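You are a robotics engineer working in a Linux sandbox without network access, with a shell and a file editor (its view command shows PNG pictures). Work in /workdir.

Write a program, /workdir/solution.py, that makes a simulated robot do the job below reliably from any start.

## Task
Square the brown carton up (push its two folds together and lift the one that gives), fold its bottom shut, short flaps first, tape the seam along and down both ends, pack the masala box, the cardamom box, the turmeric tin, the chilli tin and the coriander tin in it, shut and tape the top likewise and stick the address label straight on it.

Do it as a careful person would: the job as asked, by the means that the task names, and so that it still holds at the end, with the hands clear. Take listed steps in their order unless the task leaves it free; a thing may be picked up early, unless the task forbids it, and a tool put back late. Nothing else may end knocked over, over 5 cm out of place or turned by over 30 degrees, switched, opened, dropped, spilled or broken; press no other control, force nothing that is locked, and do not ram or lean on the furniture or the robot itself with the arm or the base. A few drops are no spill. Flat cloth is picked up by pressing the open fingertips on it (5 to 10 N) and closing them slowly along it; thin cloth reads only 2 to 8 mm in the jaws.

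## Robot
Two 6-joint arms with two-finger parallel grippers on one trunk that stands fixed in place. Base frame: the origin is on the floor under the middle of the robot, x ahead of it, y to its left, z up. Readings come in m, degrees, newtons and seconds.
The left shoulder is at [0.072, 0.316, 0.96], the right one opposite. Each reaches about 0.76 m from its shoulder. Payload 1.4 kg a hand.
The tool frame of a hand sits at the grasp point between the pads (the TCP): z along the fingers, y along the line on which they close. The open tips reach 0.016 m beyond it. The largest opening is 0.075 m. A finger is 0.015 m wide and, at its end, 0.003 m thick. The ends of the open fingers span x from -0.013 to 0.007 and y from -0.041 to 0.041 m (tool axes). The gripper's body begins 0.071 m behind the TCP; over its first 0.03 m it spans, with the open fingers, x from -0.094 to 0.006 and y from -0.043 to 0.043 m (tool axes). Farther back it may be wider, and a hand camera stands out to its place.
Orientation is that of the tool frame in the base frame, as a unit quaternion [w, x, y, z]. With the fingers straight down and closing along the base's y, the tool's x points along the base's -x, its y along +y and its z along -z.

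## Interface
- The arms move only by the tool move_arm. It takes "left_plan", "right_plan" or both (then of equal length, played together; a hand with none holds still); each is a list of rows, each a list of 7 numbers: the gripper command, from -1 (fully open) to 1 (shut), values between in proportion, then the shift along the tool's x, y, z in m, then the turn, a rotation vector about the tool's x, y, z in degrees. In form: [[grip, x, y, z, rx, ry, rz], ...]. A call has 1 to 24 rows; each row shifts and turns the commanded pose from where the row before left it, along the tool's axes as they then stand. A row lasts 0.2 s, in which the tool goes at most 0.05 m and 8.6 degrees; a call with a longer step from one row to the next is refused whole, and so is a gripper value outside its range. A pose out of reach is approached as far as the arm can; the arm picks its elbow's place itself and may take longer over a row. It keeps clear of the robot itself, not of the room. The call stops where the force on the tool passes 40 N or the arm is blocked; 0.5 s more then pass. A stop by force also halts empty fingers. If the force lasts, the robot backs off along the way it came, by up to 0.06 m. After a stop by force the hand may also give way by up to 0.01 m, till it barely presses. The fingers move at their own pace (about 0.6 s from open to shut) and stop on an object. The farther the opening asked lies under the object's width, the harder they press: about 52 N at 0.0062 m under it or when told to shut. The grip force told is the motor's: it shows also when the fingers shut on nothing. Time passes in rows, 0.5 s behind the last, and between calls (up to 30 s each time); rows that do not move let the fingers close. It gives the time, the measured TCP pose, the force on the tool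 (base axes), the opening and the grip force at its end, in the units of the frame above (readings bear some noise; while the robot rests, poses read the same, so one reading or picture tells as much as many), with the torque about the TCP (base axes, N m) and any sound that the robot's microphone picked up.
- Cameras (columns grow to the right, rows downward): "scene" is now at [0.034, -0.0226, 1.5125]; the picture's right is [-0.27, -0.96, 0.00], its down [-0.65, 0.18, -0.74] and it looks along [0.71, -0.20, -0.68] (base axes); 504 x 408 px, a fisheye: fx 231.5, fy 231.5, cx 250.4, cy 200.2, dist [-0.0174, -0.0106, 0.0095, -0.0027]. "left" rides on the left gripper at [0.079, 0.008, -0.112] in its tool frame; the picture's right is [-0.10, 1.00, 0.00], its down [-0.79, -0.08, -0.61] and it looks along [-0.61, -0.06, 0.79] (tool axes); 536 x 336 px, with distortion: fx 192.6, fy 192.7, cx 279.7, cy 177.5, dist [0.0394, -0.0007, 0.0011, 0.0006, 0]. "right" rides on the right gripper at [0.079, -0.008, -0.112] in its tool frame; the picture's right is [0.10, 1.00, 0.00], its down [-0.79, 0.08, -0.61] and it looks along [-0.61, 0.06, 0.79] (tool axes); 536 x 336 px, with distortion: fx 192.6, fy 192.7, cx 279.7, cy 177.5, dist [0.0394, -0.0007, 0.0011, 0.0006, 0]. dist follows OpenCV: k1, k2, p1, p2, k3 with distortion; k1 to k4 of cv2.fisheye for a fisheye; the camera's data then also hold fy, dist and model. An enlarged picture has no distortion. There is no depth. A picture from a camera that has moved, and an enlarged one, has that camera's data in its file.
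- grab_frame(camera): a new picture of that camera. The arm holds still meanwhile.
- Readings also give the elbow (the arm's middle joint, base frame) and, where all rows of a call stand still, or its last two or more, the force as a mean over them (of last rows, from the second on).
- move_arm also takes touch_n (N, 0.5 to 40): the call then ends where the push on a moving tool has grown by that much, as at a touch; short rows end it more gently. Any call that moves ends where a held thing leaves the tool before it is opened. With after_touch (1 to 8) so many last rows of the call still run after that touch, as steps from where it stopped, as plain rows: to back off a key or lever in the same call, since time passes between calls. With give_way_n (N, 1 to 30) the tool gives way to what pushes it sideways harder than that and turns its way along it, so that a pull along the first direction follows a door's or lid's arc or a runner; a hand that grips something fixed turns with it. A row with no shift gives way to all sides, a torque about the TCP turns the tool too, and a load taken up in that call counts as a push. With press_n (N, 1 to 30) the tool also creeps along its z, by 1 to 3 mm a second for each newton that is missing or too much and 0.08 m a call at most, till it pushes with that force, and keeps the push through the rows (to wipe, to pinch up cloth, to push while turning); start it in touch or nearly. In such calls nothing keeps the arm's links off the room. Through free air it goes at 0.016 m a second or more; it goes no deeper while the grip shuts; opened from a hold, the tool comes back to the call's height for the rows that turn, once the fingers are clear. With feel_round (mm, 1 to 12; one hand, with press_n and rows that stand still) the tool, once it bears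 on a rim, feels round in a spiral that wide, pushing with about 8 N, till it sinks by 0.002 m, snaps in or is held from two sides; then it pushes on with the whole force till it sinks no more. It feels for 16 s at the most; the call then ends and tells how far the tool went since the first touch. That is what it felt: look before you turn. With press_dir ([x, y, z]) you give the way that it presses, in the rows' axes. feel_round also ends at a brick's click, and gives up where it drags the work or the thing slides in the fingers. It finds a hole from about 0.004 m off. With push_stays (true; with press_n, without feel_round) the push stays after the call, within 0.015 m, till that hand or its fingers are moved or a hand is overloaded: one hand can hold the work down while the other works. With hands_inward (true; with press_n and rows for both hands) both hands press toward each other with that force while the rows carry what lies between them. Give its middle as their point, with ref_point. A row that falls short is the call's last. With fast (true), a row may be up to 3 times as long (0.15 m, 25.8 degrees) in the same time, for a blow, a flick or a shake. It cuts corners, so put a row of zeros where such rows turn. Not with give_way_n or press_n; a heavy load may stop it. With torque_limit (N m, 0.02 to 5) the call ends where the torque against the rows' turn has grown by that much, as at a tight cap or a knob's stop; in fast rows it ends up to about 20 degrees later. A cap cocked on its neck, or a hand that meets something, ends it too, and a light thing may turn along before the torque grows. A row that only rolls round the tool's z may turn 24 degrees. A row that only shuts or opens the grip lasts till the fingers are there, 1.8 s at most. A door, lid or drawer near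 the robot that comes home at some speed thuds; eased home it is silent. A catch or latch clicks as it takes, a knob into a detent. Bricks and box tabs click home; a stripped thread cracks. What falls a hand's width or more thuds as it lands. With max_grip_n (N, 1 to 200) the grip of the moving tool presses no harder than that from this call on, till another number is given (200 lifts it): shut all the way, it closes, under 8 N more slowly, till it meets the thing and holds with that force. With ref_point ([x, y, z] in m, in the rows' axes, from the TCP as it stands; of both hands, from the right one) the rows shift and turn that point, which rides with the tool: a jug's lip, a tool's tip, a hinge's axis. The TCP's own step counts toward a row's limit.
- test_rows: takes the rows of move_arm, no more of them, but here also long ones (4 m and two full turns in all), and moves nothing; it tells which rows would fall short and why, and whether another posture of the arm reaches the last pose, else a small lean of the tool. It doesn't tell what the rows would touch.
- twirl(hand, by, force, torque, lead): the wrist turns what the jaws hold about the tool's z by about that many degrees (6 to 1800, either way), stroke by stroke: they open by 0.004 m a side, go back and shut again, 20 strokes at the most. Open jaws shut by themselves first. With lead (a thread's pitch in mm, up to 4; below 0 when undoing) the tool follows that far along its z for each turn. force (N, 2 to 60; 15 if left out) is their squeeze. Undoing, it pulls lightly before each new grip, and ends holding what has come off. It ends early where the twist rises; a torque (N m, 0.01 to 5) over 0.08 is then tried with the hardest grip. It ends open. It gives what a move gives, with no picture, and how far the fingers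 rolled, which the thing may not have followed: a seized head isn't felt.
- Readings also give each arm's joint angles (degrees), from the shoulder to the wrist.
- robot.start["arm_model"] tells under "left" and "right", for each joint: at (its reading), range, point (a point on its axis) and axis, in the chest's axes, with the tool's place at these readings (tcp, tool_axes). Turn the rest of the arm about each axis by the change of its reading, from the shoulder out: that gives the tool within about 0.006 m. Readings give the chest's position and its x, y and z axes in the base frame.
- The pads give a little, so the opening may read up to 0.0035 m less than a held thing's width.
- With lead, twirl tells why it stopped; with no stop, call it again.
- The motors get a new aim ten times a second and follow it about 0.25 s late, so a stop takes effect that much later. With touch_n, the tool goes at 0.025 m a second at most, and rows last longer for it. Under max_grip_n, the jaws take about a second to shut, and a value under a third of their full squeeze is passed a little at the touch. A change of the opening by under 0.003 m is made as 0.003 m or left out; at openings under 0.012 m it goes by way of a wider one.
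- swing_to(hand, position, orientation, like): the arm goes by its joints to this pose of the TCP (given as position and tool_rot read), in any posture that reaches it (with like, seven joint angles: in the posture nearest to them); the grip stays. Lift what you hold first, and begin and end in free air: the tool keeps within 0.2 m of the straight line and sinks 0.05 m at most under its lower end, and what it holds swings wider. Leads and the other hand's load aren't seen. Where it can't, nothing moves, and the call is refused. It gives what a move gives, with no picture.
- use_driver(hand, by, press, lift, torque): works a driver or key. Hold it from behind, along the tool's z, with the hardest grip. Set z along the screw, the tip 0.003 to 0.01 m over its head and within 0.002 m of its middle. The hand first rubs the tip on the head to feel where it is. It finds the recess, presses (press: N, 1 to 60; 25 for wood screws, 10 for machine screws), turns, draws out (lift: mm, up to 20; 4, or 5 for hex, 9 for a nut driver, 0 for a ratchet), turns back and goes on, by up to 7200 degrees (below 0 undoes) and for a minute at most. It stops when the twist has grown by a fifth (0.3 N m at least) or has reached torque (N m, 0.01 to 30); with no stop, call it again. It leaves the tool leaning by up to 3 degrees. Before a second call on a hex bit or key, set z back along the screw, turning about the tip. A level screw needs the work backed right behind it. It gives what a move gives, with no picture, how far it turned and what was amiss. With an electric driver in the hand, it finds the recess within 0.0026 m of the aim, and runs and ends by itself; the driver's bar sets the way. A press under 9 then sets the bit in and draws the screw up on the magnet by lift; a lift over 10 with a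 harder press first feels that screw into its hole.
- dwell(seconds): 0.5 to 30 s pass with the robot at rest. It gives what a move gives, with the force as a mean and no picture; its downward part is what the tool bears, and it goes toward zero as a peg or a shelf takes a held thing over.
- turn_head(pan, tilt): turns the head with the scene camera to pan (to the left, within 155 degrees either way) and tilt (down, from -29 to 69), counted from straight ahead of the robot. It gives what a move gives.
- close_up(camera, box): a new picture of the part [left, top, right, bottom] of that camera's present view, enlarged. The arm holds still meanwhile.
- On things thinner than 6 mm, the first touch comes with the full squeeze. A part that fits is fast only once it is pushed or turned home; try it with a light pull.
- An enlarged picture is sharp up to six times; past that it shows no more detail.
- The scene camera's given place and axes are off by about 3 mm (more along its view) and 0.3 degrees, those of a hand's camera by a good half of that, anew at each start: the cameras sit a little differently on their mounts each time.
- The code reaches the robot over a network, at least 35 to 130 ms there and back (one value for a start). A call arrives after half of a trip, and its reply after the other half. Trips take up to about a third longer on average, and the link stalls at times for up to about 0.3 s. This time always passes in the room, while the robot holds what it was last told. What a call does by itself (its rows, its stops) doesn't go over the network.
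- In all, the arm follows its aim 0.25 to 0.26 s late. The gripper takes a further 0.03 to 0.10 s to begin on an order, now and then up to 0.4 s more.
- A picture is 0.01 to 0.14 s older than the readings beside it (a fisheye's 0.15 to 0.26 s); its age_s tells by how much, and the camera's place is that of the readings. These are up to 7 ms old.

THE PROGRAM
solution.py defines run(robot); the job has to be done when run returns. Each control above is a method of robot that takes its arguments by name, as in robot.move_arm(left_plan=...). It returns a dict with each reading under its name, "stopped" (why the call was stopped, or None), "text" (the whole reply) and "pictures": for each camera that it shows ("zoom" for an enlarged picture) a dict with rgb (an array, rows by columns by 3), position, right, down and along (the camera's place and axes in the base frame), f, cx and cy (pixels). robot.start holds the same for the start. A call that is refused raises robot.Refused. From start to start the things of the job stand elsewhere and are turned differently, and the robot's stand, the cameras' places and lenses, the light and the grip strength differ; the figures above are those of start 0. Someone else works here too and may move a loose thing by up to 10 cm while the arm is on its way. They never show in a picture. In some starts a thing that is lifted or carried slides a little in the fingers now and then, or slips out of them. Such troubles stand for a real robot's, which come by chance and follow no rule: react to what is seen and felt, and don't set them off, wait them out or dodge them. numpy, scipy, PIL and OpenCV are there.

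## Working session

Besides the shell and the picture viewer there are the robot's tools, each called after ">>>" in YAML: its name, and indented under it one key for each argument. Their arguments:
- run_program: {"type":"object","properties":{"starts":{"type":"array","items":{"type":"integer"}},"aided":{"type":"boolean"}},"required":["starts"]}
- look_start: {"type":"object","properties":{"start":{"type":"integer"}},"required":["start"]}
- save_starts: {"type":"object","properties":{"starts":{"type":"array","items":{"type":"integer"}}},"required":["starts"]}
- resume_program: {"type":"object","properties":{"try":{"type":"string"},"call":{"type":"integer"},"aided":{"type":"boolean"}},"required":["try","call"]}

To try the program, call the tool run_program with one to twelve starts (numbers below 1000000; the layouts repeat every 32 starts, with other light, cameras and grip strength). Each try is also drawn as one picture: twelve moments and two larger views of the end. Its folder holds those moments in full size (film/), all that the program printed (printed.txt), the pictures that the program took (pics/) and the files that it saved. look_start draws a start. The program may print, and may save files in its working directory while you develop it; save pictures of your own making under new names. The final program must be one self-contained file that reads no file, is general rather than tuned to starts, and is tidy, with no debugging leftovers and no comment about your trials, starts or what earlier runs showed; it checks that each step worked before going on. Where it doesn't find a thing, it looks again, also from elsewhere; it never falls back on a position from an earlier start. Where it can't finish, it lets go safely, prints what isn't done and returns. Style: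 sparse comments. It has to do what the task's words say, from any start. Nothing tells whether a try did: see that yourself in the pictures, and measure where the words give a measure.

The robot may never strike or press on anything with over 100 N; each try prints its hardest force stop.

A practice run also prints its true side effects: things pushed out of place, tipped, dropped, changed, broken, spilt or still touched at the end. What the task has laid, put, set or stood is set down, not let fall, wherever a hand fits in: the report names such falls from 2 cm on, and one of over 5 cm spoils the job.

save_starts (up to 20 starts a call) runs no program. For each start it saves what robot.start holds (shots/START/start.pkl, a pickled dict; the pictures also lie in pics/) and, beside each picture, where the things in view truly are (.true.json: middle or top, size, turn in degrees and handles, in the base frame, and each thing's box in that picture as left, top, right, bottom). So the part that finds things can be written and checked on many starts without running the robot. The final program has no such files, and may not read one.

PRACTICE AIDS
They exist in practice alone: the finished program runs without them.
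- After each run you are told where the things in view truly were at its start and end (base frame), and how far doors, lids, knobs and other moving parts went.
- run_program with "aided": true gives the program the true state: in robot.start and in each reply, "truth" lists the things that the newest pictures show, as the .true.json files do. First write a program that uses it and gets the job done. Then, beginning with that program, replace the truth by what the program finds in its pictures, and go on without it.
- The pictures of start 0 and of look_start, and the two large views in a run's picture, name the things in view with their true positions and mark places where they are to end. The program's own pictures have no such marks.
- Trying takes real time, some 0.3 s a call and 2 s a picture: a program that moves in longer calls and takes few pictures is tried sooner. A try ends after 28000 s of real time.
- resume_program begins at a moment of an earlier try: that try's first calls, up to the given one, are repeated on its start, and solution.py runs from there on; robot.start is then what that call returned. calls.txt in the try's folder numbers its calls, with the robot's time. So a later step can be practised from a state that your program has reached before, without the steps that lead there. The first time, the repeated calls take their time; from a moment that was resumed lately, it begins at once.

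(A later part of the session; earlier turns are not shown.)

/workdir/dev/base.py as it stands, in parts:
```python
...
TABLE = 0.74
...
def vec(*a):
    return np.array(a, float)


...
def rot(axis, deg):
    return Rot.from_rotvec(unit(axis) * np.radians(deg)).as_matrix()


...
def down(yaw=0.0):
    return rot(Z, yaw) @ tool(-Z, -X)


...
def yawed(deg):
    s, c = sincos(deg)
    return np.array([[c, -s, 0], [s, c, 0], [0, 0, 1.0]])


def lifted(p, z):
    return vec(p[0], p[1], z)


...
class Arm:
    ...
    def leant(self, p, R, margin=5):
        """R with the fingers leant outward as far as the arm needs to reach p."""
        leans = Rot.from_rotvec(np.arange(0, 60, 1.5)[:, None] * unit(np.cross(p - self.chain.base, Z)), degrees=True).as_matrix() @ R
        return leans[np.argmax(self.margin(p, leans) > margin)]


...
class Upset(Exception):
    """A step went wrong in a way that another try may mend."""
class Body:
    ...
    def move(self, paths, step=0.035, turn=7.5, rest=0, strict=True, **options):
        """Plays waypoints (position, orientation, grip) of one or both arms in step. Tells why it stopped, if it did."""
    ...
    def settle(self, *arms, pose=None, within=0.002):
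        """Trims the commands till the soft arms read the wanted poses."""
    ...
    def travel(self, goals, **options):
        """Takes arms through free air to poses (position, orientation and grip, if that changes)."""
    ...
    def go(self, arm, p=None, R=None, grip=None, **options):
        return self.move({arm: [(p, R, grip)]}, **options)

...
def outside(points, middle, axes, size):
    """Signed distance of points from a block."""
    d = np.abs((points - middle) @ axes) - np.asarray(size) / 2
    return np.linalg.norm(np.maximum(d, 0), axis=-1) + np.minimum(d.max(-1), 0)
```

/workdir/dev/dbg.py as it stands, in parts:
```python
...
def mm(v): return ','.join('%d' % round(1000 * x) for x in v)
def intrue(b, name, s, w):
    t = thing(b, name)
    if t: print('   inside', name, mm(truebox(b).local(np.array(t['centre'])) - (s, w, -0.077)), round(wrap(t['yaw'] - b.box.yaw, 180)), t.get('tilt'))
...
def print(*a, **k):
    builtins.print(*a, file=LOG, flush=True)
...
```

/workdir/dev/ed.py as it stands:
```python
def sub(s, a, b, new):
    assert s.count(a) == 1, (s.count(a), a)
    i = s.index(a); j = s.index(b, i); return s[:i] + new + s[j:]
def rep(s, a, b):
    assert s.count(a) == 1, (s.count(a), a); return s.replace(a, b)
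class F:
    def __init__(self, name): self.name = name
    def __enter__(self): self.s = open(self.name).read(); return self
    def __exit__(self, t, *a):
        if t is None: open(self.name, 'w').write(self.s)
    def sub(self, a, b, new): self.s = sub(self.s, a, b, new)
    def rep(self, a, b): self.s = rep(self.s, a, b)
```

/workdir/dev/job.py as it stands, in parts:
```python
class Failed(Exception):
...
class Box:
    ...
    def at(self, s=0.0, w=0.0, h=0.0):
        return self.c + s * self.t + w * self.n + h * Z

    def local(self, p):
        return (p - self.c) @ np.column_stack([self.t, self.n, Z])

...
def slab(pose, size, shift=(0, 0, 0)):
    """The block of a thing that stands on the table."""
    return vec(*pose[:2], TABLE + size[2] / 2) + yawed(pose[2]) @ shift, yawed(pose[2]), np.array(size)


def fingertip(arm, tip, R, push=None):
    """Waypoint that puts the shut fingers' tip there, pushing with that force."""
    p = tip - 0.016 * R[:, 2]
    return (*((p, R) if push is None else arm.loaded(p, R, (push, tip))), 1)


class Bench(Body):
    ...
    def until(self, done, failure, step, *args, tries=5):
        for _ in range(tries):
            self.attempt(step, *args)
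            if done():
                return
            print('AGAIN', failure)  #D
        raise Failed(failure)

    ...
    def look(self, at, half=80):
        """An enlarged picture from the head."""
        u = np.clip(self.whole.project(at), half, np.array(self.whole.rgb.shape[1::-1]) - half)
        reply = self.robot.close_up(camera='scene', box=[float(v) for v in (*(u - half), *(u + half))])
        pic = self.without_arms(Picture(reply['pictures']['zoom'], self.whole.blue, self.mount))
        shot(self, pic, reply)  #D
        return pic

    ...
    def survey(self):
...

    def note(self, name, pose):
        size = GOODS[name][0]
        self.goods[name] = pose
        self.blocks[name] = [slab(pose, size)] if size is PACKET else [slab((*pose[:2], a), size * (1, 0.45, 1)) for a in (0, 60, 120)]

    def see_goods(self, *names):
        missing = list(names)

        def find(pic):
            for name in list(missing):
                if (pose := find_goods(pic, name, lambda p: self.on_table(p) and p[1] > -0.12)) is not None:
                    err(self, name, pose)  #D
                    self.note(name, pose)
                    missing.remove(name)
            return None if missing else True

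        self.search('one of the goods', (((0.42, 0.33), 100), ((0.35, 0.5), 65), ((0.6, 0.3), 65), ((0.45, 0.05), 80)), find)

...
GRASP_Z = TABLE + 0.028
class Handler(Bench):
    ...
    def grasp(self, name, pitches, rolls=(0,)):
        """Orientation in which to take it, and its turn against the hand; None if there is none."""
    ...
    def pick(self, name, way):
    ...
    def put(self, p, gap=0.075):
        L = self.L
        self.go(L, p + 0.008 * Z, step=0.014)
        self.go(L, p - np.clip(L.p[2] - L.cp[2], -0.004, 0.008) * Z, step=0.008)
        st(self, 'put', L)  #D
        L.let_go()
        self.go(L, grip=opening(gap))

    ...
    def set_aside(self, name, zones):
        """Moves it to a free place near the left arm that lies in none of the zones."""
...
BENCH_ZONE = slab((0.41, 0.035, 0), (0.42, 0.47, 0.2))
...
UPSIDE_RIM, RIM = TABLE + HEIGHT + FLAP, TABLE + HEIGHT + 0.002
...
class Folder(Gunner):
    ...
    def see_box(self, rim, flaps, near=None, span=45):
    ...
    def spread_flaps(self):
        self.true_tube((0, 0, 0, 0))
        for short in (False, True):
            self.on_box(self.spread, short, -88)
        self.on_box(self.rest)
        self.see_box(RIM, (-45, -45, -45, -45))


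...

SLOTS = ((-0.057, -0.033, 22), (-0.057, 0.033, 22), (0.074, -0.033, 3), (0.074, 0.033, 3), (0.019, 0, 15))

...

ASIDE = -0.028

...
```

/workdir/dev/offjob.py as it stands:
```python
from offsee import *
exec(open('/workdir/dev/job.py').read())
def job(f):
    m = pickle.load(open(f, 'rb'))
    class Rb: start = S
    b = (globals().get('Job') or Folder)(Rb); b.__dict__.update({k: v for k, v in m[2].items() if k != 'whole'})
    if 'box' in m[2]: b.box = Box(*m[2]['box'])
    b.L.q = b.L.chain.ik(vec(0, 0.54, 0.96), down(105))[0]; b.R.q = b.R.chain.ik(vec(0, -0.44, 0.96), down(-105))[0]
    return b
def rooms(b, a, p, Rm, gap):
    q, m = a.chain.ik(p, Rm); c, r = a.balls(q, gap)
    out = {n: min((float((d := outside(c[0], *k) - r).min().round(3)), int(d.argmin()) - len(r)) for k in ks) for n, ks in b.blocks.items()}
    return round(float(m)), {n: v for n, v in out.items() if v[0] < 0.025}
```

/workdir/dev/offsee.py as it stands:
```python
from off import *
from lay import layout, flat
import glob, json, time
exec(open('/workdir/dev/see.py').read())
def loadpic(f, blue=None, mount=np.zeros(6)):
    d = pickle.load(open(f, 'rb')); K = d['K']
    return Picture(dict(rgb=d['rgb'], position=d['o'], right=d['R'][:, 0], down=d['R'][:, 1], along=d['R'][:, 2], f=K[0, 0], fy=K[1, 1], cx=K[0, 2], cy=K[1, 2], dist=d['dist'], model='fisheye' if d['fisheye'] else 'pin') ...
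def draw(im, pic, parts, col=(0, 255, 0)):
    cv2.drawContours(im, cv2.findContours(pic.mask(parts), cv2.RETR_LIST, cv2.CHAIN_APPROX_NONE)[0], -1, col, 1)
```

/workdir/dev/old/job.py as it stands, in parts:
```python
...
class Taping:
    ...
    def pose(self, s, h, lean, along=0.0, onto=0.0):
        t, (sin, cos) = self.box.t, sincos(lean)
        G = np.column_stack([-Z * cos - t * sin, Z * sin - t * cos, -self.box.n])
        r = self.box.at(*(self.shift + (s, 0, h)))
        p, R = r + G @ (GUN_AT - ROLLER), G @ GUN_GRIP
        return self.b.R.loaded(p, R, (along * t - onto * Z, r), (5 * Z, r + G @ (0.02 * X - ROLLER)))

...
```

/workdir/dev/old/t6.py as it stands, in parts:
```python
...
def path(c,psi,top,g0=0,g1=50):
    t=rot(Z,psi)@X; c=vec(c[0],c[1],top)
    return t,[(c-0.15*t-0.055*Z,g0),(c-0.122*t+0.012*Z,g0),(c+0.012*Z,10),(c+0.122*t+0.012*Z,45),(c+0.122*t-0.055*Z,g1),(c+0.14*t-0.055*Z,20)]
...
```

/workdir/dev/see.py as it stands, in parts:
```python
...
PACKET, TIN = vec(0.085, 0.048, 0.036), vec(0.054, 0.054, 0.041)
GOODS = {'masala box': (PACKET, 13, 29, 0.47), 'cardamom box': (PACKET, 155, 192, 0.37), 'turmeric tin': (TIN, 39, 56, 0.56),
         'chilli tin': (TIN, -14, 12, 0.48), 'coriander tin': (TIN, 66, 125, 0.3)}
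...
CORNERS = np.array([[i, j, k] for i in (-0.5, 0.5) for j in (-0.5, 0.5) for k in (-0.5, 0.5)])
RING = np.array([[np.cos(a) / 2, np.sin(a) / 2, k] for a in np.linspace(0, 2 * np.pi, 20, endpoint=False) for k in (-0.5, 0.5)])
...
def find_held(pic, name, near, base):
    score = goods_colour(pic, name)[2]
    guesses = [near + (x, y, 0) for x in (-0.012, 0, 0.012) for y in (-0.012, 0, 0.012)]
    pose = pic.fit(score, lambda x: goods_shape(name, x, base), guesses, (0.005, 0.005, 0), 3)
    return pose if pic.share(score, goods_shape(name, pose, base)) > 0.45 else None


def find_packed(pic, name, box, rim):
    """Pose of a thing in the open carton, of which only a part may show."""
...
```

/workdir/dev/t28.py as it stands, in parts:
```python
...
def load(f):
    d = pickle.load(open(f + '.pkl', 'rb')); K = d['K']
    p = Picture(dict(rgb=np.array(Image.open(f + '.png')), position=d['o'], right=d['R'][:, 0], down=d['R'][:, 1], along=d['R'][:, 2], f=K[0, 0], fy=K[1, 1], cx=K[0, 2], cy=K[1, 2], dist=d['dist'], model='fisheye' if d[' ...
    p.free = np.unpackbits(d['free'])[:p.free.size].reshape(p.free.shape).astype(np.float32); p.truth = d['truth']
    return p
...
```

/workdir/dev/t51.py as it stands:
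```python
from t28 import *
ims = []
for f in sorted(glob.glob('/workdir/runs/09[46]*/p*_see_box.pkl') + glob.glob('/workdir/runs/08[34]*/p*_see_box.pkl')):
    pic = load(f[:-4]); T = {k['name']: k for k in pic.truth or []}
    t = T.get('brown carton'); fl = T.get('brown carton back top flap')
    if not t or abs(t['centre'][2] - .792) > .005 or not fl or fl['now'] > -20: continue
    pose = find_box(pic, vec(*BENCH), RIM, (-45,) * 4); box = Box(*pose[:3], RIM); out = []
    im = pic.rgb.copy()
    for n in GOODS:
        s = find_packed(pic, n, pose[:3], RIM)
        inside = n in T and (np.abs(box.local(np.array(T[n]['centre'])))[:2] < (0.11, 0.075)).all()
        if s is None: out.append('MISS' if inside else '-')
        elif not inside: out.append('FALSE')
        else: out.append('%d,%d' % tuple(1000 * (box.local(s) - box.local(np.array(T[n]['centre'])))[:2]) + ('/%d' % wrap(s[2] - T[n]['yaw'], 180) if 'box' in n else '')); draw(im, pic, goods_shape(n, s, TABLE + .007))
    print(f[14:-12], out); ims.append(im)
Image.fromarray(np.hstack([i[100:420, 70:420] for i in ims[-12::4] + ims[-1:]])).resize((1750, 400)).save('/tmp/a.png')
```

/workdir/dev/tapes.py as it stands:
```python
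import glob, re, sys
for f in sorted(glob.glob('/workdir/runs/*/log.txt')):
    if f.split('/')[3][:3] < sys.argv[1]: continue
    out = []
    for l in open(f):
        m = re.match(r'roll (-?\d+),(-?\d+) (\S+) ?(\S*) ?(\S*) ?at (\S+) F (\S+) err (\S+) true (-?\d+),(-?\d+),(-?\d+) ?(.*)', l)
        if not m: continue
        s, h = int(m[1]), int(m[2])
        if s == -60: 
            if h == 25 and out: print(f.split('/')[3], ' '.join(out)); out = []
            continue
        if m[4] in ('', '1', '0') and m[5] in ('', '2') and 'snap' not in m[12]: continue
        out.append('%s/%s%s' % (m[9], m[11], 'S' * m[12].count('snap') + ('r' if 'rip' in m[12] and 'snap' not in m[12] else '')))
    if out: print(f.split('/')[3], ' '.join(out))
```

```bash
cd /workdir/dev; sed -i "s/fl = T.get('brown carton back top flap')/fl = next((v for k, v in T.items() if 'top flap' in k), None)/" t51.py; python3 - <<'EOF'
import pickle
d = pickle.load(open('/workdir/runs/096_start99/p058_see_box.pkl','rb')) if __import__('os').path.exists('/workdir/runs/096_start99/p058_see_box.pkl') else pickle.load(open('/workdir/runs/096_start99/p062_see_box.pkl','rb'))
print([(t['name'], t.get('now')) for t in d['truth']])
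EOF
python3 t51.py 2>&1 | tail -30
```

```text
[('brown carton', None), ('masala box', None), ('brown carton inside', None), ('cardamom box', None), ('turmeric tin', None), ('chilli tin', None), ('coriander tin', None), ('address label', None)]
Traceback (most recent call last):
  File "/workdir/dev/t51.py", line 16, in <module>
    Image.fromarray(np.hstack([i[100:420, 70:420] for i in ims[-12::4] + ims[-1:]])).resize((1750, 400)).save('/tmp/a.png')
                    ~~~~~~~~~^^^^^^^^^^^^^^^^^^^^^^^^^^^^^^^^^^^^^^^^^^^^^^^^^^^^^^
ValueError: need at least one array to concatenate
```

```bash
cd /workdir/dev; sed -i "s/ or not fl or fl\['now'\] > -20: continue/ or 'masala box' not in T or np.linalg.norm(np.array(T['masala box']['centre'])[:2] - (0.44, 0)) > 0.1: continue/; s/    pose = find_box(pic, vec(\*BENCH), RIM, (-45,) \* 4); box/    pose = find_box(pic, vec(*BENCH), RIM, (-45,) * 4)\n    if pose is None or max(pose[4:]) > -25 or find_packed(pic, 'masala box', pose[:3], RIM) is None: continue\n    box/" t51.py; python3 t51.py 2>&1 | tail -30
```

```text
094_start67/p022 ['0,1/-1', '-', '-', '-', '-']
094_start67/p026 ['1,1/-1', '0,10/1', '-', '-', '-']
094_start67/p030 ['0,3/-1', '-1,10/1', '2,0', '-', '-']
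094_start67/p034 ['1,1/-1', '1,4/0', '3,-1', '4,-2', '-']
094_start67/p039 ['1,2/-1', '1,11/0', '3,-1', '4,-3', '-17,13']
096_start96/p041 ['0,0/0', '-', '-', '-', '-']
096_start96/p045 ['0,1/0', '-1,9/0', '-', '-', '-']
096_start96/p050 ['0,1/0', '-1,9/1', '2,0', '-', '-']
096_start96/p054 ['1,2/1', '-2,8/1', '1,1', '-', '-']
096_start96/p058 ['0,1/0', '-1,8/2', '2,0', '-', '-']
096_start96/p061 ['0,1/0', '0,6/0', '2,0', '-', '-']
096_start96/p065 ['0,1/0', '-1,9/2', '1,0', '-', '-']
096_start96/p069 ['0,2/-1', '-1,9/2', '2,1', '-', '-']
096_start99/p045 ['0,0/0', '-', '-', '-', '-']
096_start99/p049 ['1,0/0', '0,9/1', '-', '-', '-']
096_start99/p053 ['0,0/0', '0,8/0', '1,0', '-', '-']
096_start99/p057 ['1,0/0', '0,10/0', '1,0', '2,0', '-']
096_start99/p062 ['0,0/0', '0,9/0', '2,0', '2,0', '0,1']
```

View /tmp/a.png

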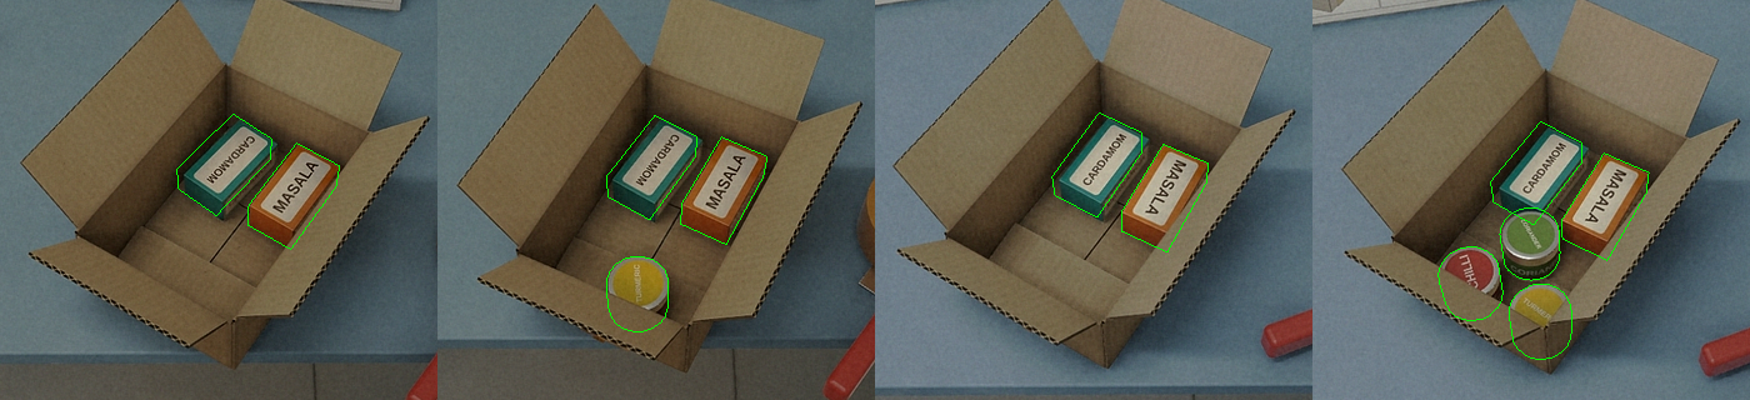

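```bash
cd /workdir/dev; python3 - <<'EOF'
from ed import *
with F('job.py') as f:
    f.sub('''    def note(self, name, pose):''', '''    def see_goods''', '''    def note(self, name, pose):
        self.goods[name], self.blocks[name] = pose, goods_blocks(name, pose)

''')
    f.rep('''def fingertip(arm''', '''def goods_blocks(name, pose):
    size = GOODS[name][0]
    return [slab(pose, size)] if size is PACKET else [slab((*pose[:2], a), size * (0.92, 0.4, 1)) for a in (0, 45, 90, 135)]


def fingertip(arm''')
    f.sub('''SLOTS = ((-0.057''', '''ASIDE = -0.028''', '''PACKET_SLOTS = ((-0.057, -0.033, 22), (-0.057, 0.033, 22))
TIN_SLOTS = ((0.074, -0.033, 3), (0.074, 0.033, 3), (0.019, 0, 15))


class Packer(Taper):
    def free_slot(self, name):
        """Place along and across the carton, and pitch of the hand, with room for the thing and the fingers."""
        size = GOODS[name][0]
        slots = np.array([(s + a, w + b, pitch, 0.01 * k + np.hypot(a, b)) for k, (s, w, pitch) in enumerate(TIN_SLOTS if size is TIN else PACKET_SLOTS)
                          for a in np.arange(-0.006, 0.031, 0.003) * -np.sign(s - 0.03) for b in np.arange(-0.036, 0.037, 0.003)])
        slots = slots[(np.abs(slots[:, 0]) < 0.105 - size[0] / 2) & (np.abs(slots[:, 1]) < 0.0365)]
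        outline = np.vstack([(RING if size is TIN else CORNERS) * size, [(-0.008, k * (size[1] / 2 + 0.004), 0) for k in (-1, 0, 1)]])
        points = self.box.c + (slots[:, None, :2] + outline[:, :2]) @ np.array([self.box.t, self.box.n])
        points[..., 2] = TABLE + 0.018
        room = np.min([np.ones(len(slots))] + [outside(points, *k).min(1) for blocks in self.inside.values() for k in blocks], axis=0)
        k = np.argmin(slots[:, 3] + 12 * np.maximum(0.004 - room, 0))
        print('slot', name, mm(slots[k, :2]), mm([room[k]]))  #D
        return (*slots[k, :2], int(slots[k, 2]))

    def sight_held(self, name, hang):
        """Where the held thing truly is against the hand's reading, along and across the carton."""
        L, box = self.L, self.box
        seen = find_held(self.look(L.p, 50), name, vec(*L.p[:2], box.yaw), L.p[2] - hang)
        if seen is None:
            raise Upset(f'the {name} is not to be seen in the hand')
        s, w, _ = np.clip(box.local(seen) - box.local(L.p), -0.02, 0.02)
        self.across.append(w)
        print('held', mm((s, w)), thing(self, name) and mm(box.local(np.array(thing(self, name)['centre'])) - box.local(L.p)))  #D
        return s, np.median(self.across)

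    def pack_one(self, name):
        L, box = self.L, self.box
        s, w, pitch = self.free_slot(name)
        self.see_goods(name)
        pitches = sorted(range(0, pitch + 11, 4), key=lambda a: abs(a - pitch))
        if (way := self.grasp(name, pitches)) is None:
            self.set_aside(name, [BENCH_ZONE])
            if (way := self.grasp(name, pitches)) is None:
                raise Failed(f'the {name} cannot be taken upright')
        self.pick(name, way)
        R = rot(box.t, -250 * w) @ yawed(box.yaw + 180) @ rot(Y, -pitch) @ down()
        hang = GRASP_Z - TABLE + 0.00025 * pitch
        spot = lifted(box.at(s, w), TABLE + 0.011 + hang)
        inward = lifted(box.c - spot, 0) * 0.25
        over = spot + inward + 0.165 * Z
        self.travel({L: (over, L.leant(over, R, 8))})
        self.go(L, spot + inward + 0.11 * Z, R, step=0.02)
        self.settle(L)
        along, across = self.sight_held(name, hang)
        spot, R = spot - along * box.t - across * box.n, rot(box.t, 220 * across) @ R
        self.move({L: [(spot + inward + 0.055 * Z, R), (spot + 0.045 * Z,)]}, step=0.015)
        self.put(spot, L.gap + 0.012)
        intrue(self, name, s, w)  #D
        self.move({L: [(spot + 0.045 * Z,), (spot + inward + 0.11 * Z,), (over, L.leant(over, R, 8))]}, step=0.025)

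    def packed(self, name):
        self.see_box(RIM, self.flaps)
        for thing in {name, *self.inside}:
            if (pose := find_packed(self.picture, thing, (*self.box.c[:2], self.box.yaw), RIM)) is not None:
                self.inside[thing] = goods_blocks(thing, pose)
        return name in self.inside

    def pack(self):
        self.across, self.inside = [], {}
        for name in GOODS:
            self.until(partial(self.packed, name), f'the {name} is not in the carton', self.pack_one, name)
            del self.goods[name]
            self.blocks.pop(name, None)


''')
    f.s = f.s.replace("for thing in {name, *self.inside}", "for other in {name, *self.inside}").replace("find_packed(self.picture, thing,", "find_packed(self.picture, other,").replace("self.inside[thing] = goods_blocks(thing, pose)", "self.inside[other] = goods_blocks(other, pose)")
from offjob import *
b = job(sorted(glob.glob('/workdir/runs/096_start96/mark_*spread_flaps.pkl'))[0])
import builtins; mm = lambda v: ','.join('%d' % round(1000 * x) for x in v)
import offjob; offjob.mm = mm
for bad in (None, (0.064, -0.011)):
    b.inside = {}
    for n in GOODS:
        s, w, p = b.free_slot(n)
        if bad and n.startswith('tur'): s, w = bad
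        b.inside[n] = goods_blocks(n, (*b.box.at(s, w)[:2], b.box.yaw))
EOF
./upto stick_label
```

```text
slot masala box -57,-33 1000
slot cardamom box -57,33 14
slot turmeric tin 74,-33 62
slot chilli tin 74,33 11
slot coriander tin 19,0 8
slot masala box -57,-33 1000
slot cardamom box -57,33 14
slot turmeric tin 74,-33 62
slot chilli tin 19,24 5
slot coriander tin 13,-30 1
```

>>> run_program:
  starts: [100,101,102,103]
  aided: true

```text
start 100: the program ran to its end; ended at 1832 s after 866 calls; force stops 1, the hardest at 51 N; side effects: none; picture: runs/098_start100/film.png
truly, at the start (base frame, m): brown carton middle [0.415, 0.075, 0.742], turned -90.0 degrees; masala box middle [0.519, 0.409, 0.758], turned 13.0 degrees; brown carton inside top [0.37, 0.075, 0.818], turned -90.0 degrees; cardamom box middle [0.475, 0.239, 0.758], turned 13.0 degrees; turmeric tin middle [0.418, 0.329, 0.76], turned 102.0 degrees; chilli tin middle [0.416, 0.47, 0.76], turned 54.0 degrees; coriander tin middle [0.642, 0.329, 0.76], turned -43.0 degrees; address label middle [0.405, -0.43, 0.815], turned -90.0 degrees; label feeder middle [0.431, -0.43, 0.777], turned -90.0 degrees; red tape gun middle [0.438, -0.281, 0.769], turned 2.0 degrees; brown carton right bottom flap middle [0.33, -0.11, 0.744], turned to -0.0 degrees (shut 90.0, open 0.0); brown carton right wall middle [0.415, -0.11, 0.744], turned to 2.0 degrees (shut 90.0, open 0.0); brown carton back bottom flap middle [0.326, -0.075, 0.751], turned to 0.0 degrees (shut 90.0, open 0.0); brown carton back wall middle [0.415, -0.075, 0.751], turned to 178.0 degrees (shut 90.0, open 0.0); brown carton back top flap middle [0.504, -0.075, 0.751], turned to 0.0 degrees (shut 90.0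, open 0.0)
truly, at the end (base frame, m): brown carton middle [0.417, 0.071, 0.792], turned 21.0 degrees; coriander tin middle [0.424, -0.007, 0.766], turned -20.0 degrees; address label middle [0.46, -0.032, 0.845], turned -70.0 degrees
truly, parts that move: brown carton right bottom flap turns from 90 (shut) to 0 (open) degrees: -0 at the start, -0.5 to 172 on the way, 89.9 at the end; brown carton right wall turns from 90 (shut) to 0 (open) degrees: 2 at the start, 2 to 135 on the way, 87.4 at the end; brown carton back bottom flap turns from 90 (shut) to 0 (open) degrees: 0 at the start, -24.9 to 90 on the way, 90 at the end; brown carton back wall turns from 90 (shut) to 0 (open) degrees: 178 at the start, 45 to 178 on the way, 92.6 at the end; brown carton back top flap turns from 90 (shut) to 0 (open) degrees: 0 at the start, -68.4 to 90.3 on the way, 90.2 at the end; brown carton left wall turns from 90 (shut) to 0 (open) degrees: 2 at the start, 2 to 102.1 on the way, 87.4 at the end; brown carton left bottom flap turns from 90 (shut) to 0 (open) degrees: 0 at the start, 0 to 172 on the way, 89.7 at the end; brown carton left top flap turns from 90 (shut) to 0 (open) degrees: 0 at the start, -71.7 to 104.8 on the way, 89.9 at the end

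start 101: the program ran to its end; ended at 887 s after 397 calls; force stops 1, the hardest at 40 N; side effects: none; picture: runs/098_start101/film.png
truly, at the start (base frame, m): brown carton middle [0.434, 0.035, 0.742], turned -76.0 degrees; masala box middle [0.543, 0.263, 0.758], turned 146.0 degrees; brown carton inside top [0.391, 0.025, 0.818], turned -76.0 degrees; cardamom box middle [0.637, 0.371, 0.758], turned -158.0 degrees; turmeric tin middle [0.398, 0.257, 0.76], turned 32.0 degrees; chilli tin middle [0.363, 0.367, 0.76], turned 143.0 degrees; coriander tin middle [0.716, 0.237, 0.76], turned -154.0 degrees; address label middle [0.404, -0.446, 0.815], turned -85.0 degrees; brown carton back bottom flap middle [0.383, -0.131, 0.751], turned to 0.0 degrees (shut 90.0, open 0.0); brown carton front bottom flap middle [0.348, 0.015, 0.742], turned to 0.0 degrees (shut 90.0, open 0.0); brown carton left bottom flap middle [0.344, 0.05, 0.748], turned to 0.0 degrees (shut 90.0, open 0.0); brown carton back wall middle [0.469, -0.11, 0.751], turned to 178.0 degrees (shut 90.0, open 0.0); brown carton left wall middle [0.426, 0.07, 0.748], turned to 2.0 degrees (shut 90.0, open 0.0); brown carton back top flap middle [0.556, -0.09, 0.751], turned to 0.0 degrees (shut 90.0, open 0.0); brown carton front top flap middle [0.521, 0.056, 0.742], turned to 0.0 degrees (shut 90.0, open 0.0); brown carton left top flap middle [0.509, 0.089, 0.748], turned to 0.0 degrees (shut 90.0, open 0.0)
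truly, at the end (base frame, m): brown carton middle [0.457, 0.006, 0.901], turned 56.0 degrees; masala box middle [0.5, 0.423, 0.758], turned -165.0 degrees; brown carton inside top [0.419, 0.032, 0.826], turned 56.0 degrees; cardamom box middle [0.637, 0.371, 0.758], turned -158.0 degrees; turmeric tin middle [0.406, 0.503, 0.76], turned 71.0 degrees; chilli tin middle [0.359, 0.409, 0.76], turned 150.0 degrees; coriander tin middle [0.716, 0.237, 0.76], turned -154.0 degrees; address label middle [0.404, -0.446, 0.815], turned -85.0 degrees
truly, parts that move: brown carton back bottom flap turns from 90 (shut) to 0 (open) degrees: 0 at the start, -29.4 to 17.1 on the way, -6.6 at the end; brown carton front bottom flap turns from 90 (shut) to 0 (open) degrees: 0 at the start, -6.2 to 59 on the way, 28.7 at the end; brown carton left bottom flap turns from 90 (shut) to 0 (open) degrees: 0 at the start, -1 to 172 on the way, 94.5 at the end; brown carton back wall turns from 90 (shut) to 0 (open) degrees: 178 at the start, 45 to 178 on the way, 92.6 at the end; brown carton left wall turns from 90 (shut) to 0 (open) degrees: 2 at the start, 2 to 135 on the way, 87.4 at the end; brown carton back top flap turns from 90 (shut) to 0 (open) degrees: 0 at the start, -3.2 to 5.7 on the way, -2.5 at the end; brown carton front top flap turns from 90 (shut) to 0 (open) degrees: 0 at the start, -1.4 to 6.8 on the way, 0.5 at the end; brown carton left top flap turns from 90 (shut) to 0 (open) degrees: 0 at the start, -1.4 to 0 on the way, -1.2 at the end
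FAILED tape_seam the carton could not be slid into its place

start 102: the program ran to its end; ended at 948 s after 450 calls; force stops 8, the hardest at 64 N; side effects: none; picture: runs/098_start102/film.png
truly, at the start (base frame, m): brown carton middle [0.405, -0.033, 0.742], turned -95.0 degrees; masala box middle [0.421, 0.157, 0.758], turned -46.0 degrees; brown carton inside top [0.36, -0.029, 0.818], turned -95.0 degrees; cardamom box middle [0.546, 0.301, 0.758], turned 69.0 degrees; turmeric tin middle [0.3, 0.215, 0.76], turned 57.0 degrees; chilli tin middle [0.431, 0.343, 0.76], turned -167.0 degrees; coriander tin middle [0.564, 0.181, 0.76], turned -154.0 degrees; address label middle [0.433, -0.562, 0.815], turned -62.0 degrees; red tape gun middle [0.388, -0.381, 0.769], turned 2.0 degrees; label feeder middle [0.456, -0.55, 0.777], turned -62.0 degrees; brown carton right bottom flap middle [0.303, -0.209, 0.744], turned to -0.0 degrees (shut 90.0, open 0.0); brown carton right wall middle [0.387, -0.218, 0.744], turned to 2.0 degrees (shut 90.0, open 0.0); brown carton back bottom flap middle [0.302, -0.174, 0.751], turned to 0.0 degrees (shut 90.0, open 0.0); brown carton back wall middle [0.391, -0.183, 0.751], turned to 178.0 degrees (shut 90.0, open 0.0); brown carton back top flap middle [0.479, -0.191, 0.751], turned to 0.0 degrees (shut 90.0, open 0.0)
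truly, at the end (base frame, m): brown carton middle [0.48, 0.09, 0.866], turned 150.0 degrees; masala box middle [0.263, 0.488, 0.758], turned 45.0 degrees; brown carton inside top [0.442, 0.024, 0.911], turned 150.0 degrees; cardamom box middle [0.487, 0.472, 0.758], turned 23.0 degrees; turmeric tin middle [0.33, 0.373, 0.76], turned 93.0 degrees; chilli tin middle [0.427, 0.372, 0.76], turned -162.0 degrees; coriander tin middle [0.377, 0.459, 0.76], turned -113.0 degrees; address label middle [0.433, -0.562, 0.815], turned -62.0 degrees; red tape gun middle [0.305, -0.34, 0.788], turned -9.0 degrees
truly, parts that move: brown carton right bottom flap turns from 90 (shut) to 0 (open) degrees: -0 at the start, -1.9 to 172 on the way, 95.9 at the end; brown carton right wall turns from 90 (shut) to 0 (open) degrees: 2 at the start, 2 to 135 on the way, 87.4 at the end; brown carton back bottom flap turns from 90 (shut) to 0 (open) degrees: 0 at the start, -30.6 to 90.9 on the way, 42.1 at the end; brown carton back wall turns from 90 (shut) to 0 (open) degrees: 178 at the start, 45 to 178 on the way, 92.6 at the end; brown carton back top flap turns from 90 (shut) to 0 (open) degrees: 0 at the start, -1.3 to 1.7 on the way, -0.8 at the end; brown carton left wall turns from 90 (shut) to 0 (open) degrees: 2 at the start, 2 to 135 on the way, 87.4 at the end; brown carton left bottom flap turns from 90 (shut) to 0 (open) degrees: 0 at the start, 0 to 172 on the way, 96 at the end; brown carton left top flap turns from 90 (shut) to 0 (open) degrees: 0 at the start, -1.4 to 0 on the way, -1.1 at the end
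FAILED tape_seam the tape gun is not in its place

start 103: the program ran to its end; ended at 1335 s after 669 calls; force stops 0; side effects: none; picture: runs/098_start103/film.png
truly, at the start (base frame, m): brown carton middle [0.415, 0.075, 0.742], turned -90.0 degrees; masala box middle [0.546, 0.409, 0.758], turned -145.0 degrees; brown carton inside top [0.37, 0.075, 0.818], turned -90.0 degrees; cardamom box middle [0.598, 0.136, 0.758], turned -42.0 degrees; turmeric tin middle [0.441, 0.463, 0.76], turned 123.0 degrees; chilli tin middle [0.305, 0.339, 0.76], turned 51.0 degrees; coriander tin middle [0.448, 0.237, 0.76], turned -94.0 degrees; address label middle [0.405, -0.43, 0.815], turned -90.0 degrees; brown carton back bottom flap middle [0.326, -0.075, 0.751], turned to 0.0 degrees (shut 90.0, open 0.0); brown carton front bottom flap middle [0.326, 0.075, 0.742], turned to 0.0 degrees (shut 90.0, open 0.0); brown carton back wall middle [0.415, -0.075, 0.751], turned to 178.0 degrees (shut 90.0, open 0.0); brown carton left bottom flap middle [0.33, 0.11, 0.748], turned to 0.0 degrees (shut 90.0, open 0.0); brown carton left wall middle [0.415, 0.11, 0.748], turned to 2.0 degrees (shut 90.0, open 0.0); brown carton back top flap middle [0.504, -0.075, 0.751], turned to 0.0 degrees (shut 90.0, open 0.0); brown carton front top flap middle [0.504, 0.075, 0.742], turned to 0.0 degrees (shut 90.0, open 0.0); brown carton left top flap middle [0.5, 0.11, 0.748], turned to 0.0 degrees (shut 90.0, open 0.0)
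truly, at the end (base frame, m): brown carton middle [0.402, 0.061, 0.792], turned 33.0 degrees; coriander tin middle [0.428, -0.015, 0.766], turned -50.0 degrees; address label middle [0.471, -0.024, 0.845], turned -57.0 degrees
truly, parts that move: brown carton back bottom flap turns from 90 (shut) to 0 (open) degrees: 0 at the start, -28.7 to 90.6 on the way, 90 at the end; brown carton front bottom flap turns from 90 (shut) to 0 (open) degrees: 0 at the start, -4.4 to 90.5 on the way, 90 at the end; brown carton back wall turns from 90 (shut) to 0 (open) degrees: 178 at the start, 45 to 178 on the way, 92.6 at the end; brown carton left bottom flap turns from 90 (shut) to 0 (open) degrees: 0 at the start, -1.3 to 172 on the way, 89.7 at the end; brown carton left wall turns from 90 (shut) to 0 (open) degrees: 2 at the start, 2 to 135 on the way, 87.4 at the end; brown carton back top flap turns from 90 (shut) to 0 (open) degrees: 0 at the start, -72.8 to 90.3 on the way, 90.3 at the end; brown carton front top flap turns from 90 (shut) to 0 (open) degrees: 0 at the start, -74 to 90.3 on the way, 90.3 at the end; brown carton left top flap turns from 90 (shut) to 0 (open) degrees: 0 at the start, -84.8 to 118.8 on the way, 90 at the end
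```

```bash
cd /workdir; cat > sm <<'EOF'
#!/bin/bash
# usage: sm RUN : troubles of each try
for d in /workdir/runs/$1_*; do echo "## ${d##*/}"; grep "UPSET\|AGAIN\|TIGHT\|^==\|STOP\|FAILED\|POSTURE [uo][pn][s ]\|thud\|^fetch\|out of reach" $d/log.txt | grep -v "as much as was asked\|^ *\[t=[0-9.]*\] STOP.*held thing left" | sed 's/ t=[0-9]* cpu.*//; s/^== /=/; s/ @/@/; s/stopped in row//; s/the force on the tool passed its limit/force/; s/approached as far as the arm can//; s/(the readings.*//; s/; the commanded.*//; s/  */ /g' | cut -c1-125 | tr '\n' ';' | sed 's/=survey[^;]*;//'; echo; done
EOF
chmod +x sm; ./sm 098; python3 dev/tapes.py 098; grep -h "^taped\|^label " runs/098*/log.txt
```

```text
## 098_start100
=square@75;=park_gun@91;=stand_tube@109;=crease_flaps@227;=shut_bottom@288;=tape_seam@387;=turn_over@412;=spread_flaps@450; [t=1074.1] STOP 4 (left hand): force at 51 N ;UPSET pack_one 4 (left hand): force at 51 N ;AGAIN the cardamom box is not in the carton;UPSET pack_one 1 (left hand): the held thing left the tool;AGAIN the coriander tin is not in the carton;=pack@588;=shut_top@623;=tape_seam2@701;=return_gun@719;=turn_box@789;UPSET peel_label () the label was missed;=take_label@818;=stick_label@866;
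## 098_start101
=square@105;=park_gun@123;=stand_tube@141;=crease_flaps@183;=shut_bottom@248;UPSET lay_tape the tape does not take;AGAIN the seam is not taped; TIGHT route left [ 0.032 -0.006 -0.006] steer_box; [t=698.3] STOP 5 (right hand): force at 40 N ;UPSET steer_box 5 (right hand): force at 40 N ; [t=700.5] right hand out of reach, : row 1 (row 1: the arm can't take that pose from this posture; short by 0.0 m and 4.0 de;FAILED tape_seam the carton could not be slid into its place;
## 098_start102
=square@111;=park_gun@127;=stand_tube@144;=crease_flaps@185;=shut_bottom@250;UPSET lay_tape the long flaps cannot be held down;AGAIN the seam is not taped; [t=765.5] right hand out of reach, : row 2 (row 2: joint 4, 5 at its end (1 is at the shoulder); short by 0.009 m and 1.0 de; [t=774.2] right hand out of reach, : row 6 (row 6: joint 4, 5 at its end (1 is at the shoulder); short by 0.012 m and 3.0 de; [t=777.5] right hand out of reach, : row 2 (row 2: joint 5 at its end (1 is at the shoulder); short by 0.009 m and 1.0 degre; [t=778.6] right hand out of reach, : row 3 (row 3: joint 5 at its end (1 is at the shoulder); short by 0.004 m and 1.0 degre; [t=784.0] right hand out of reach, : row 2 (row 2: joint 5 at its end (1 is at the shoulder); short by 0.009 m and 2.0 degre; [t=786.0] right hand out of reach, : row 7 (row 7: joint 5 at its end (1 is at the shoulder); short by 0.008 m and 5.0 degre; [t=787.4] right hand out of reach, : row 4 (row 4: joint 5 at its end (1 is at the shoulder); short by 0.005 m and 2.0 degre;UPSET lay_tape the tape does not take; TIGHT route right [ 0.032 -0.028 -0.028] lay_gun; [t=806.1] STOP 11 (right hand): force at 44 N ; TIGHT route right [ 0.031 -0.028 -0.028] lay_gun; [t=812.0] STOP 15 (right hand): force at 48 N ; TIGHT route right [ 0.032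 -0.028 -0.028] lay_gun; [t=815.0] STOP 6 (right hand): force at 57 N ;AGAIN the seam is not taped; [t=873.9] STOP 5 (right hand): force at 56 N ;UPSET move_gun 5 (right hand): force at 56 N ;AGAIN the tape gun is not in its place; [t=891.5] STOP 5 (right hand): force at 64 N ;UPSET move_gun 5 (right hand): force at 64 N ;AGAIN the tape gun is not in its place; [t=909.2] STOP 5 (right hand): force at 55 N ;UPSET move_gun 5 (right hand): force at 55 N ;AGAIN the tape gun is not in its place; [t=925.6] STOP 5 (right hand): force at 56 N ;UPSET move_gun 5 (right hand): force at 56 N ;AGAIN the tape gun is not in its place; [t=940.5] STOP 5 (right hand): force at 60 N ;UPSET move_gun 5 (right hand): force at 60 N ;AGAIN the tape gun is not in its place;FAILED tape_seam the tape gun is not in its place;
## 098_start103
=square@79;=park_gun@96;=stand_tube@113;=crease_flaps@154;=shut_bottom@214;=tape_seam@287;POSTURE on end;=turn_over@316;=spread_flaps@338;UPSET pack_one the cardamom box has been moved;AGAIN the cardamom box is not in the carton;=pack@451;=shut_top@488;=tape_seam2@566;=return_gun@582;=turn_box@596;UPSET peel_label () the label was missed;=take_label@622;=stick_label@669;
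098_start100 -123/-39r -123/-31r -122/-8r -137/30 -117/6 -90/14r -48/14r 15/13r 56/12r 73/13 81/12r 91/12 101/12r 110/14 127/6 128/-10r 127/-23 126/-39 127/-43 127/-55S
098_start100 -127/-43r -128/-35r -131/-11r -143/25 -97/13r -50/14r 26/13r 68/12r 80/12r 89/13 97/14r 107/13 138/-27 122/-24 121/-39r 123/-43r 128/-35S
098_start101 -120/-39 -120/-34 -117/-12 -126/22 -121/-45 -120/-35 -118/-13 -123/18 -119/-46 -120/-39 -119/-15 -123/18
098_start102 -124/-39 -124/-31 -125/-19 -284/44 -248/-36 -176/3 -181/9 -223/15 -363/-28 -258/-15 -238/-9 -315/41
098_start103 -122/-43r -123/-36r -122/-8r -130/23 -100/13r -55/13r 15/13r 58/14r 70/14 78/16r 88/13 96/16r 107/15 137/-14 130/-26r 130/-37 130/-27S
098_start103 -128/-44r -129/-33r -128/-10r -135/21 -110/13r -67/13r 5/13r 49/14r 64/15r 70/13 81/13r 87/13 101/16r 110/15 139/-19 122/-25r 125/-35 128/-31S
taped [0.35 0.33 0.33 0.33 0.34 0.34 0.34] 0.14
taped [0.34 0.32 0.32 0.32 0.33 0.33 0.34] 0.19
label hover 5,0,-9
label hover 7,-3,-11
label 1,-34 -0.8 0.99
label 1,-34 -0.4 0.99
taped [0.01 0.01 0.   0.   0.01 0.01 0.01] -0.18
taped [-0.06 -0.05 -0.04  0.01  0.06 -0.07 -0.09] -0.05
taped [ 0.   -0.24 -0.24 -0.15 -0.18 -0.   -0.03] -0.01
taped [0.33 0.3  0.31 0.31 0.31 0.32 0.32] 0.2
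taped [0.32 0.3  0.3  0.3  0.3  0.31 0.3 ] 0.18
label hover -6,-7,0
label hover -5,-7,1
label -7,-32 -0.2 0.98
label -6,-32 -0.1 0.98
```

```bash
cd /workdir; ./lg1 098 101 '== crease_flaps' 62 | grep -v "^same grip\|^roll -60"| cut -c1-120 ; echo; ./lg1 098 102 '== crease_flaps' 80 | grep -v "^same grip 0.9\|^roll -60\|out of reach" | cut -c1-120 | sed -n '14,66p'
```

```text
== crease_flaps @183 t=383 cpu=23
 T: bc 468,83,866/149/90 lbf=125 rbf=101
short [([ 0.055, -0.01 , -0.021]), ([-0.066, -0.011, -0.019])]
 T: bc 471,81,866/149/90 lbf=65 rbf=51
 nip r t427 526,-42,893 e 1,-1,10 F -6,-2,10 gap 9.1
 T: bc 466,76,873/154/90 lbf=172
 T: bc 468,76,866/155/90 lbf=119 rbf=51
 [t=440.9] STOP stopped in row 6 (right hand): the held thing left the tool
 nip r t442 347,60,898 e -2,1,0 F -2,-3,3 gap 8.6
 T: bbf=6 bc 487,50,866/146/90 rbf=172
 T: bc 488,60,866/144/90 lbf=96 rbf=98
seen box 440,0 144,0,90,90,0,0 err -3,2 -0.3 90
 both l t475 487,67,978 e 3,6,1 F 2,1,4 gap 2.6
 both r t475 396,-65,975 e 1,-3,-2 F -2,-1,2 gap 2.6
 T: bc 484,55,866/144/90 fbf=-4 lbf=96 rbf=98
 bent l t477 480,87,979 e 6,2,2 F 6,-2,4 gap 2.6
 bent r t477 399,-52,977 e 3,-7,0 F 1,1,5 gap 2.6
 T: bc 478,72,868/148/90 fbf=-4 lbf=96 rbf=98
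seen box 437,8 149,0,90,90,0,-1 err -3,2 -0.3 90
 T: bbf=17 bc 487,80,866/148/90 fbf=44 lbf=96 rbf=98
long [([-0.002, 0.045, 0.043]), ([ 0.007, -0.052, 0.038])]
 shut l t515 447,40,932 e 3,-10,16 F -1,-2,7 gap 0.0
 shut r t515 405,-32,917 e -2,0,-1 F -4,-2,-1 gap 0.0
 T: bc 506,116,866/150/88 fbf=59 lbf=96 rbf=98
seen box 467,45 150,0,90,90,28,90 err -2,-2 0.1 90
== shut_bottom @248 t=532 cpu=32
 pinch l t547 501,126,895 e 22,22,-11 F 8,13,2 gap 0.0
 pinch r t547 432,-25,906 e -15,-18,-16 F -9,-16,4 gap 0.0
 T: bc 509,113,866/150/90
 steered l t549 479,99,896 e 30,19,-10 F 9,12,1 gap 0.0
 steered r t549 400,-49,903 e -15,-16,-19 F -1,-8,4 gap 0.0
 T: bc 487,84,869/146/91
seen box 435,20 149,0,90,90,28,90 err -3,2 0.0 90
seen box 436,19 149,0,90,90,30,90 err -2,1 -0.1 90
gun hover (([-3., -8., -1.]), (-0.2))
 gun r t575 315,-214,766 e 2,0,-1 F -1,0,5 gap 22.1
 [t=586.2] STOP stopped in row 11 (right hand): the force on the tool changed by as much as was asked
touch -4 err 5,-6,-8 true -60,-151,-171
sight 5,-4,-4 0.21 err 7,-8,-10 true -56,-163,-131
 pin l t605 363,60,923 e 30,-28,16 F -2,-1,20 gap 73.3
seen box 438,33 149,0,90,90,90,90 err -6,1 0.6 90
raised [0.07 0. ]
roll -150,-28 0 at -157,3,-30 F -5,6,-2 err 7,-8,-13 true -146,-32,-38 
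roll -150,-40 0 at -157,2,-41 F -7,6,-1 err 6,-8,-13 true -146,-33,-50 
roll -124,-40 0 9 -1 at -111,7,-36 F -14,4,-2 err -11,-12,-8 true -120,-29,-39 
roll -124,-28 0 9 -1 at -110,4,-27 F -8,1,-8 err -10,-13,-11 true -120,-30,-34 
roll -124,-8 0 1 -1 at -119,0,-4 F -6,5,-2 err 1,-10,-13 true -117,-32,-12 
roll -124,22 5 0 -1 at -127,7,33 F -3,2,-5 err 1,-11,-15 true -126,-25,22 
roll -150,-28 0 at -152,-8,-27 F -5,6,-2 err 1,-10,-11 true -151,-30,-34 
roll -150,-40 0 at -152,-4,-33 F -1,1,-2 err 3,-11,-12 true -150,-26,-41 
roll -124,-40 0 9 -1 at -109,4,-39 F -14,4,-4 err -11,-12,-11 true -121,-17,-45 
roll -124,-28 0 9 -1 at -109,4,-30 F -10,2,-7 err -10,-14,-10 true -120,-20,-35 
roll -124,-8 0 1 -1 at -119,0,-5 F -4,2,-4 err 1,-10,-13 true -118,-20,-13 
roll -124,22 5 0 -1 at -125,5,29 F 0,1,-7 err 3,-11,-15 true -123,-15,18 
roll -150,-28 0 at -151,-10,-32 F -6,6,-3 err 4,-9,-13 true -146,-52,-40 
roll -150,-40 0 at -150,-6,-38 F -1,1,-2 err 2,-10,-12 true -147,-48,-46 
roll -124,-40 0 9 -1 at -111,4,-42 F -14,4,-2 err -8,-13,-8 true -119,-40,-46 
roll -124,-28 0 9 -1 at -110,3,-32 F -10,2,-6 err -10,-13,-12 true -120,-41,-39 

 both r t477 397,-62,980 e 1,0,3 F -1,-1,0 gap 2.7
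 T: bbf=-4 bc 483,67,867/148/89 fbf=-5 lbf=96 rbf=96
 bent l t479 476,87,977 e 2,1,0 F 5,-3,4 gap 2.6
 bent r t479 398,-48,980 e 2,-3,3 F -3,-4,0 gap 2.6
 T: bbf=-4 bc 481,83,868/150/89 fbf=-5 ftf=3 lbf=96 rbf=96
seen box 442,16 150,0,90,90,-4,-2 err -3,0 0.4 90
 T: bbf=52 bc 472,62,866/147/90 fbf=11 lbf=96 rbf=96
long [([-0.003, 0.045, 0.041]), ([ 0.005, -0.046, 0.042])]
 shut l t517 444,54,918 e -3,-4,2 F 0,1,2 gap 0.0
 shut r t517 421,-16,924 e 8,9,6 F 0,0,4 gap 0.0
 T: bbf=45 bc 439,26,867/151/90 lbf=96 rbf=96
seen box 407,-33 151,0,90,90,63,32 err 1,4 -1.4 90
== shut_bottom @250 t=534 cpu=33
 pinch l t548 437,45,899 e 16,16,-8 F 6,11,3 gap 0.0
 pinch r t548 370,-101,906 e -17,-12,-15 F -9,-14,3 gap 0.0
 T: bc 448,42,866/152/90
 steered l t551 472,96,897 e 24,17,-9 F 1,8,0 gap 0.0
 steered r t551 398,-47,906 e -17,-15,-17 F -9,-12,0 gap 0.0
 T: bc 482,91,866/150/90
seen box 435,20 149,0,90,90,63,32 err -6,-3 -2.0 90
seen box 439,25 151,0,90,90,63,36 err -2,2 0.3 90
gun hover (([ 2., -1., 0.]), (-1.5))
 gun r t579 336,-218,768 e 1,-1,1 F -1,0,3 gap 21.8
same grip 0.81
 [t=592.5] STOP stopped in row 11 (right hand): the force on the tool changed by as much as was asked
touch -6 err -1,0,-4 true -66,-145,-165
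sight -4,-1,-6 0.97 err -3,-3,-6 true -64,-157,-128
 pin l t607 370,64,934 e 4,-3,9 F -3,4,23 gap 73.2
seen box 433,13 149,0,90,90,90,90 err 5,8 -0.7 90
raised [0. 0.56]
 pin l t621 321,83,903 e 8,-2,1 F 0,-1,2 gap 75.0
seen box 365,47 146,0,90,90,90,90 err -2,4 -0.2 90
raised [0. 0.43]
 pin l t636 261,136,907 e 5,-2,0 F -1,0,2 gap 75.0
seen box 311,92 144,0,90,90,90,90 err 0,3 0.4 90
raised [0. 0.37]
UPSET lay_tape the long flaps cannot be held down
same grip 0.82
same grip 0.82
 laid r t657 336,-216,768 e 2,1,2 F -1,0,-1 gap 21.8
seen box 324,176 157,0,90,90,90,90 err 1,9 -3.4 90
raised [0. 0.46]
taped [-0.06 -0.05 -0.04 0.01 0.06 -0.07 -0.09] -0.05
AGAIN the seam is not taped
 pinch l t684 347,258,900 e 20,22,-8 F 5,14,3 gap 0.0
 pinch r t684 290,100,905 e -21,-31,-22 F -4,-13,4 gap 0.0
 T: bc 352,247,866/159/90
 steered l t688 466,93,903 e 18,14,-2 F -1,10,-1 gap 0.0
 steered r t688 401,-54,911 e -16,-23,-9 F -8,-9,-2 gap 0.0
 T: bc 469,89,867/157/87
seen box 435,20 149,0,90,90,90,90 err -3,-2 -6.0 90
seen box 437,24 156,0,90,90,90,90 err -1,2 0.7 90
gun hover (([ 2., -3., 0.]), (-1.2))
```

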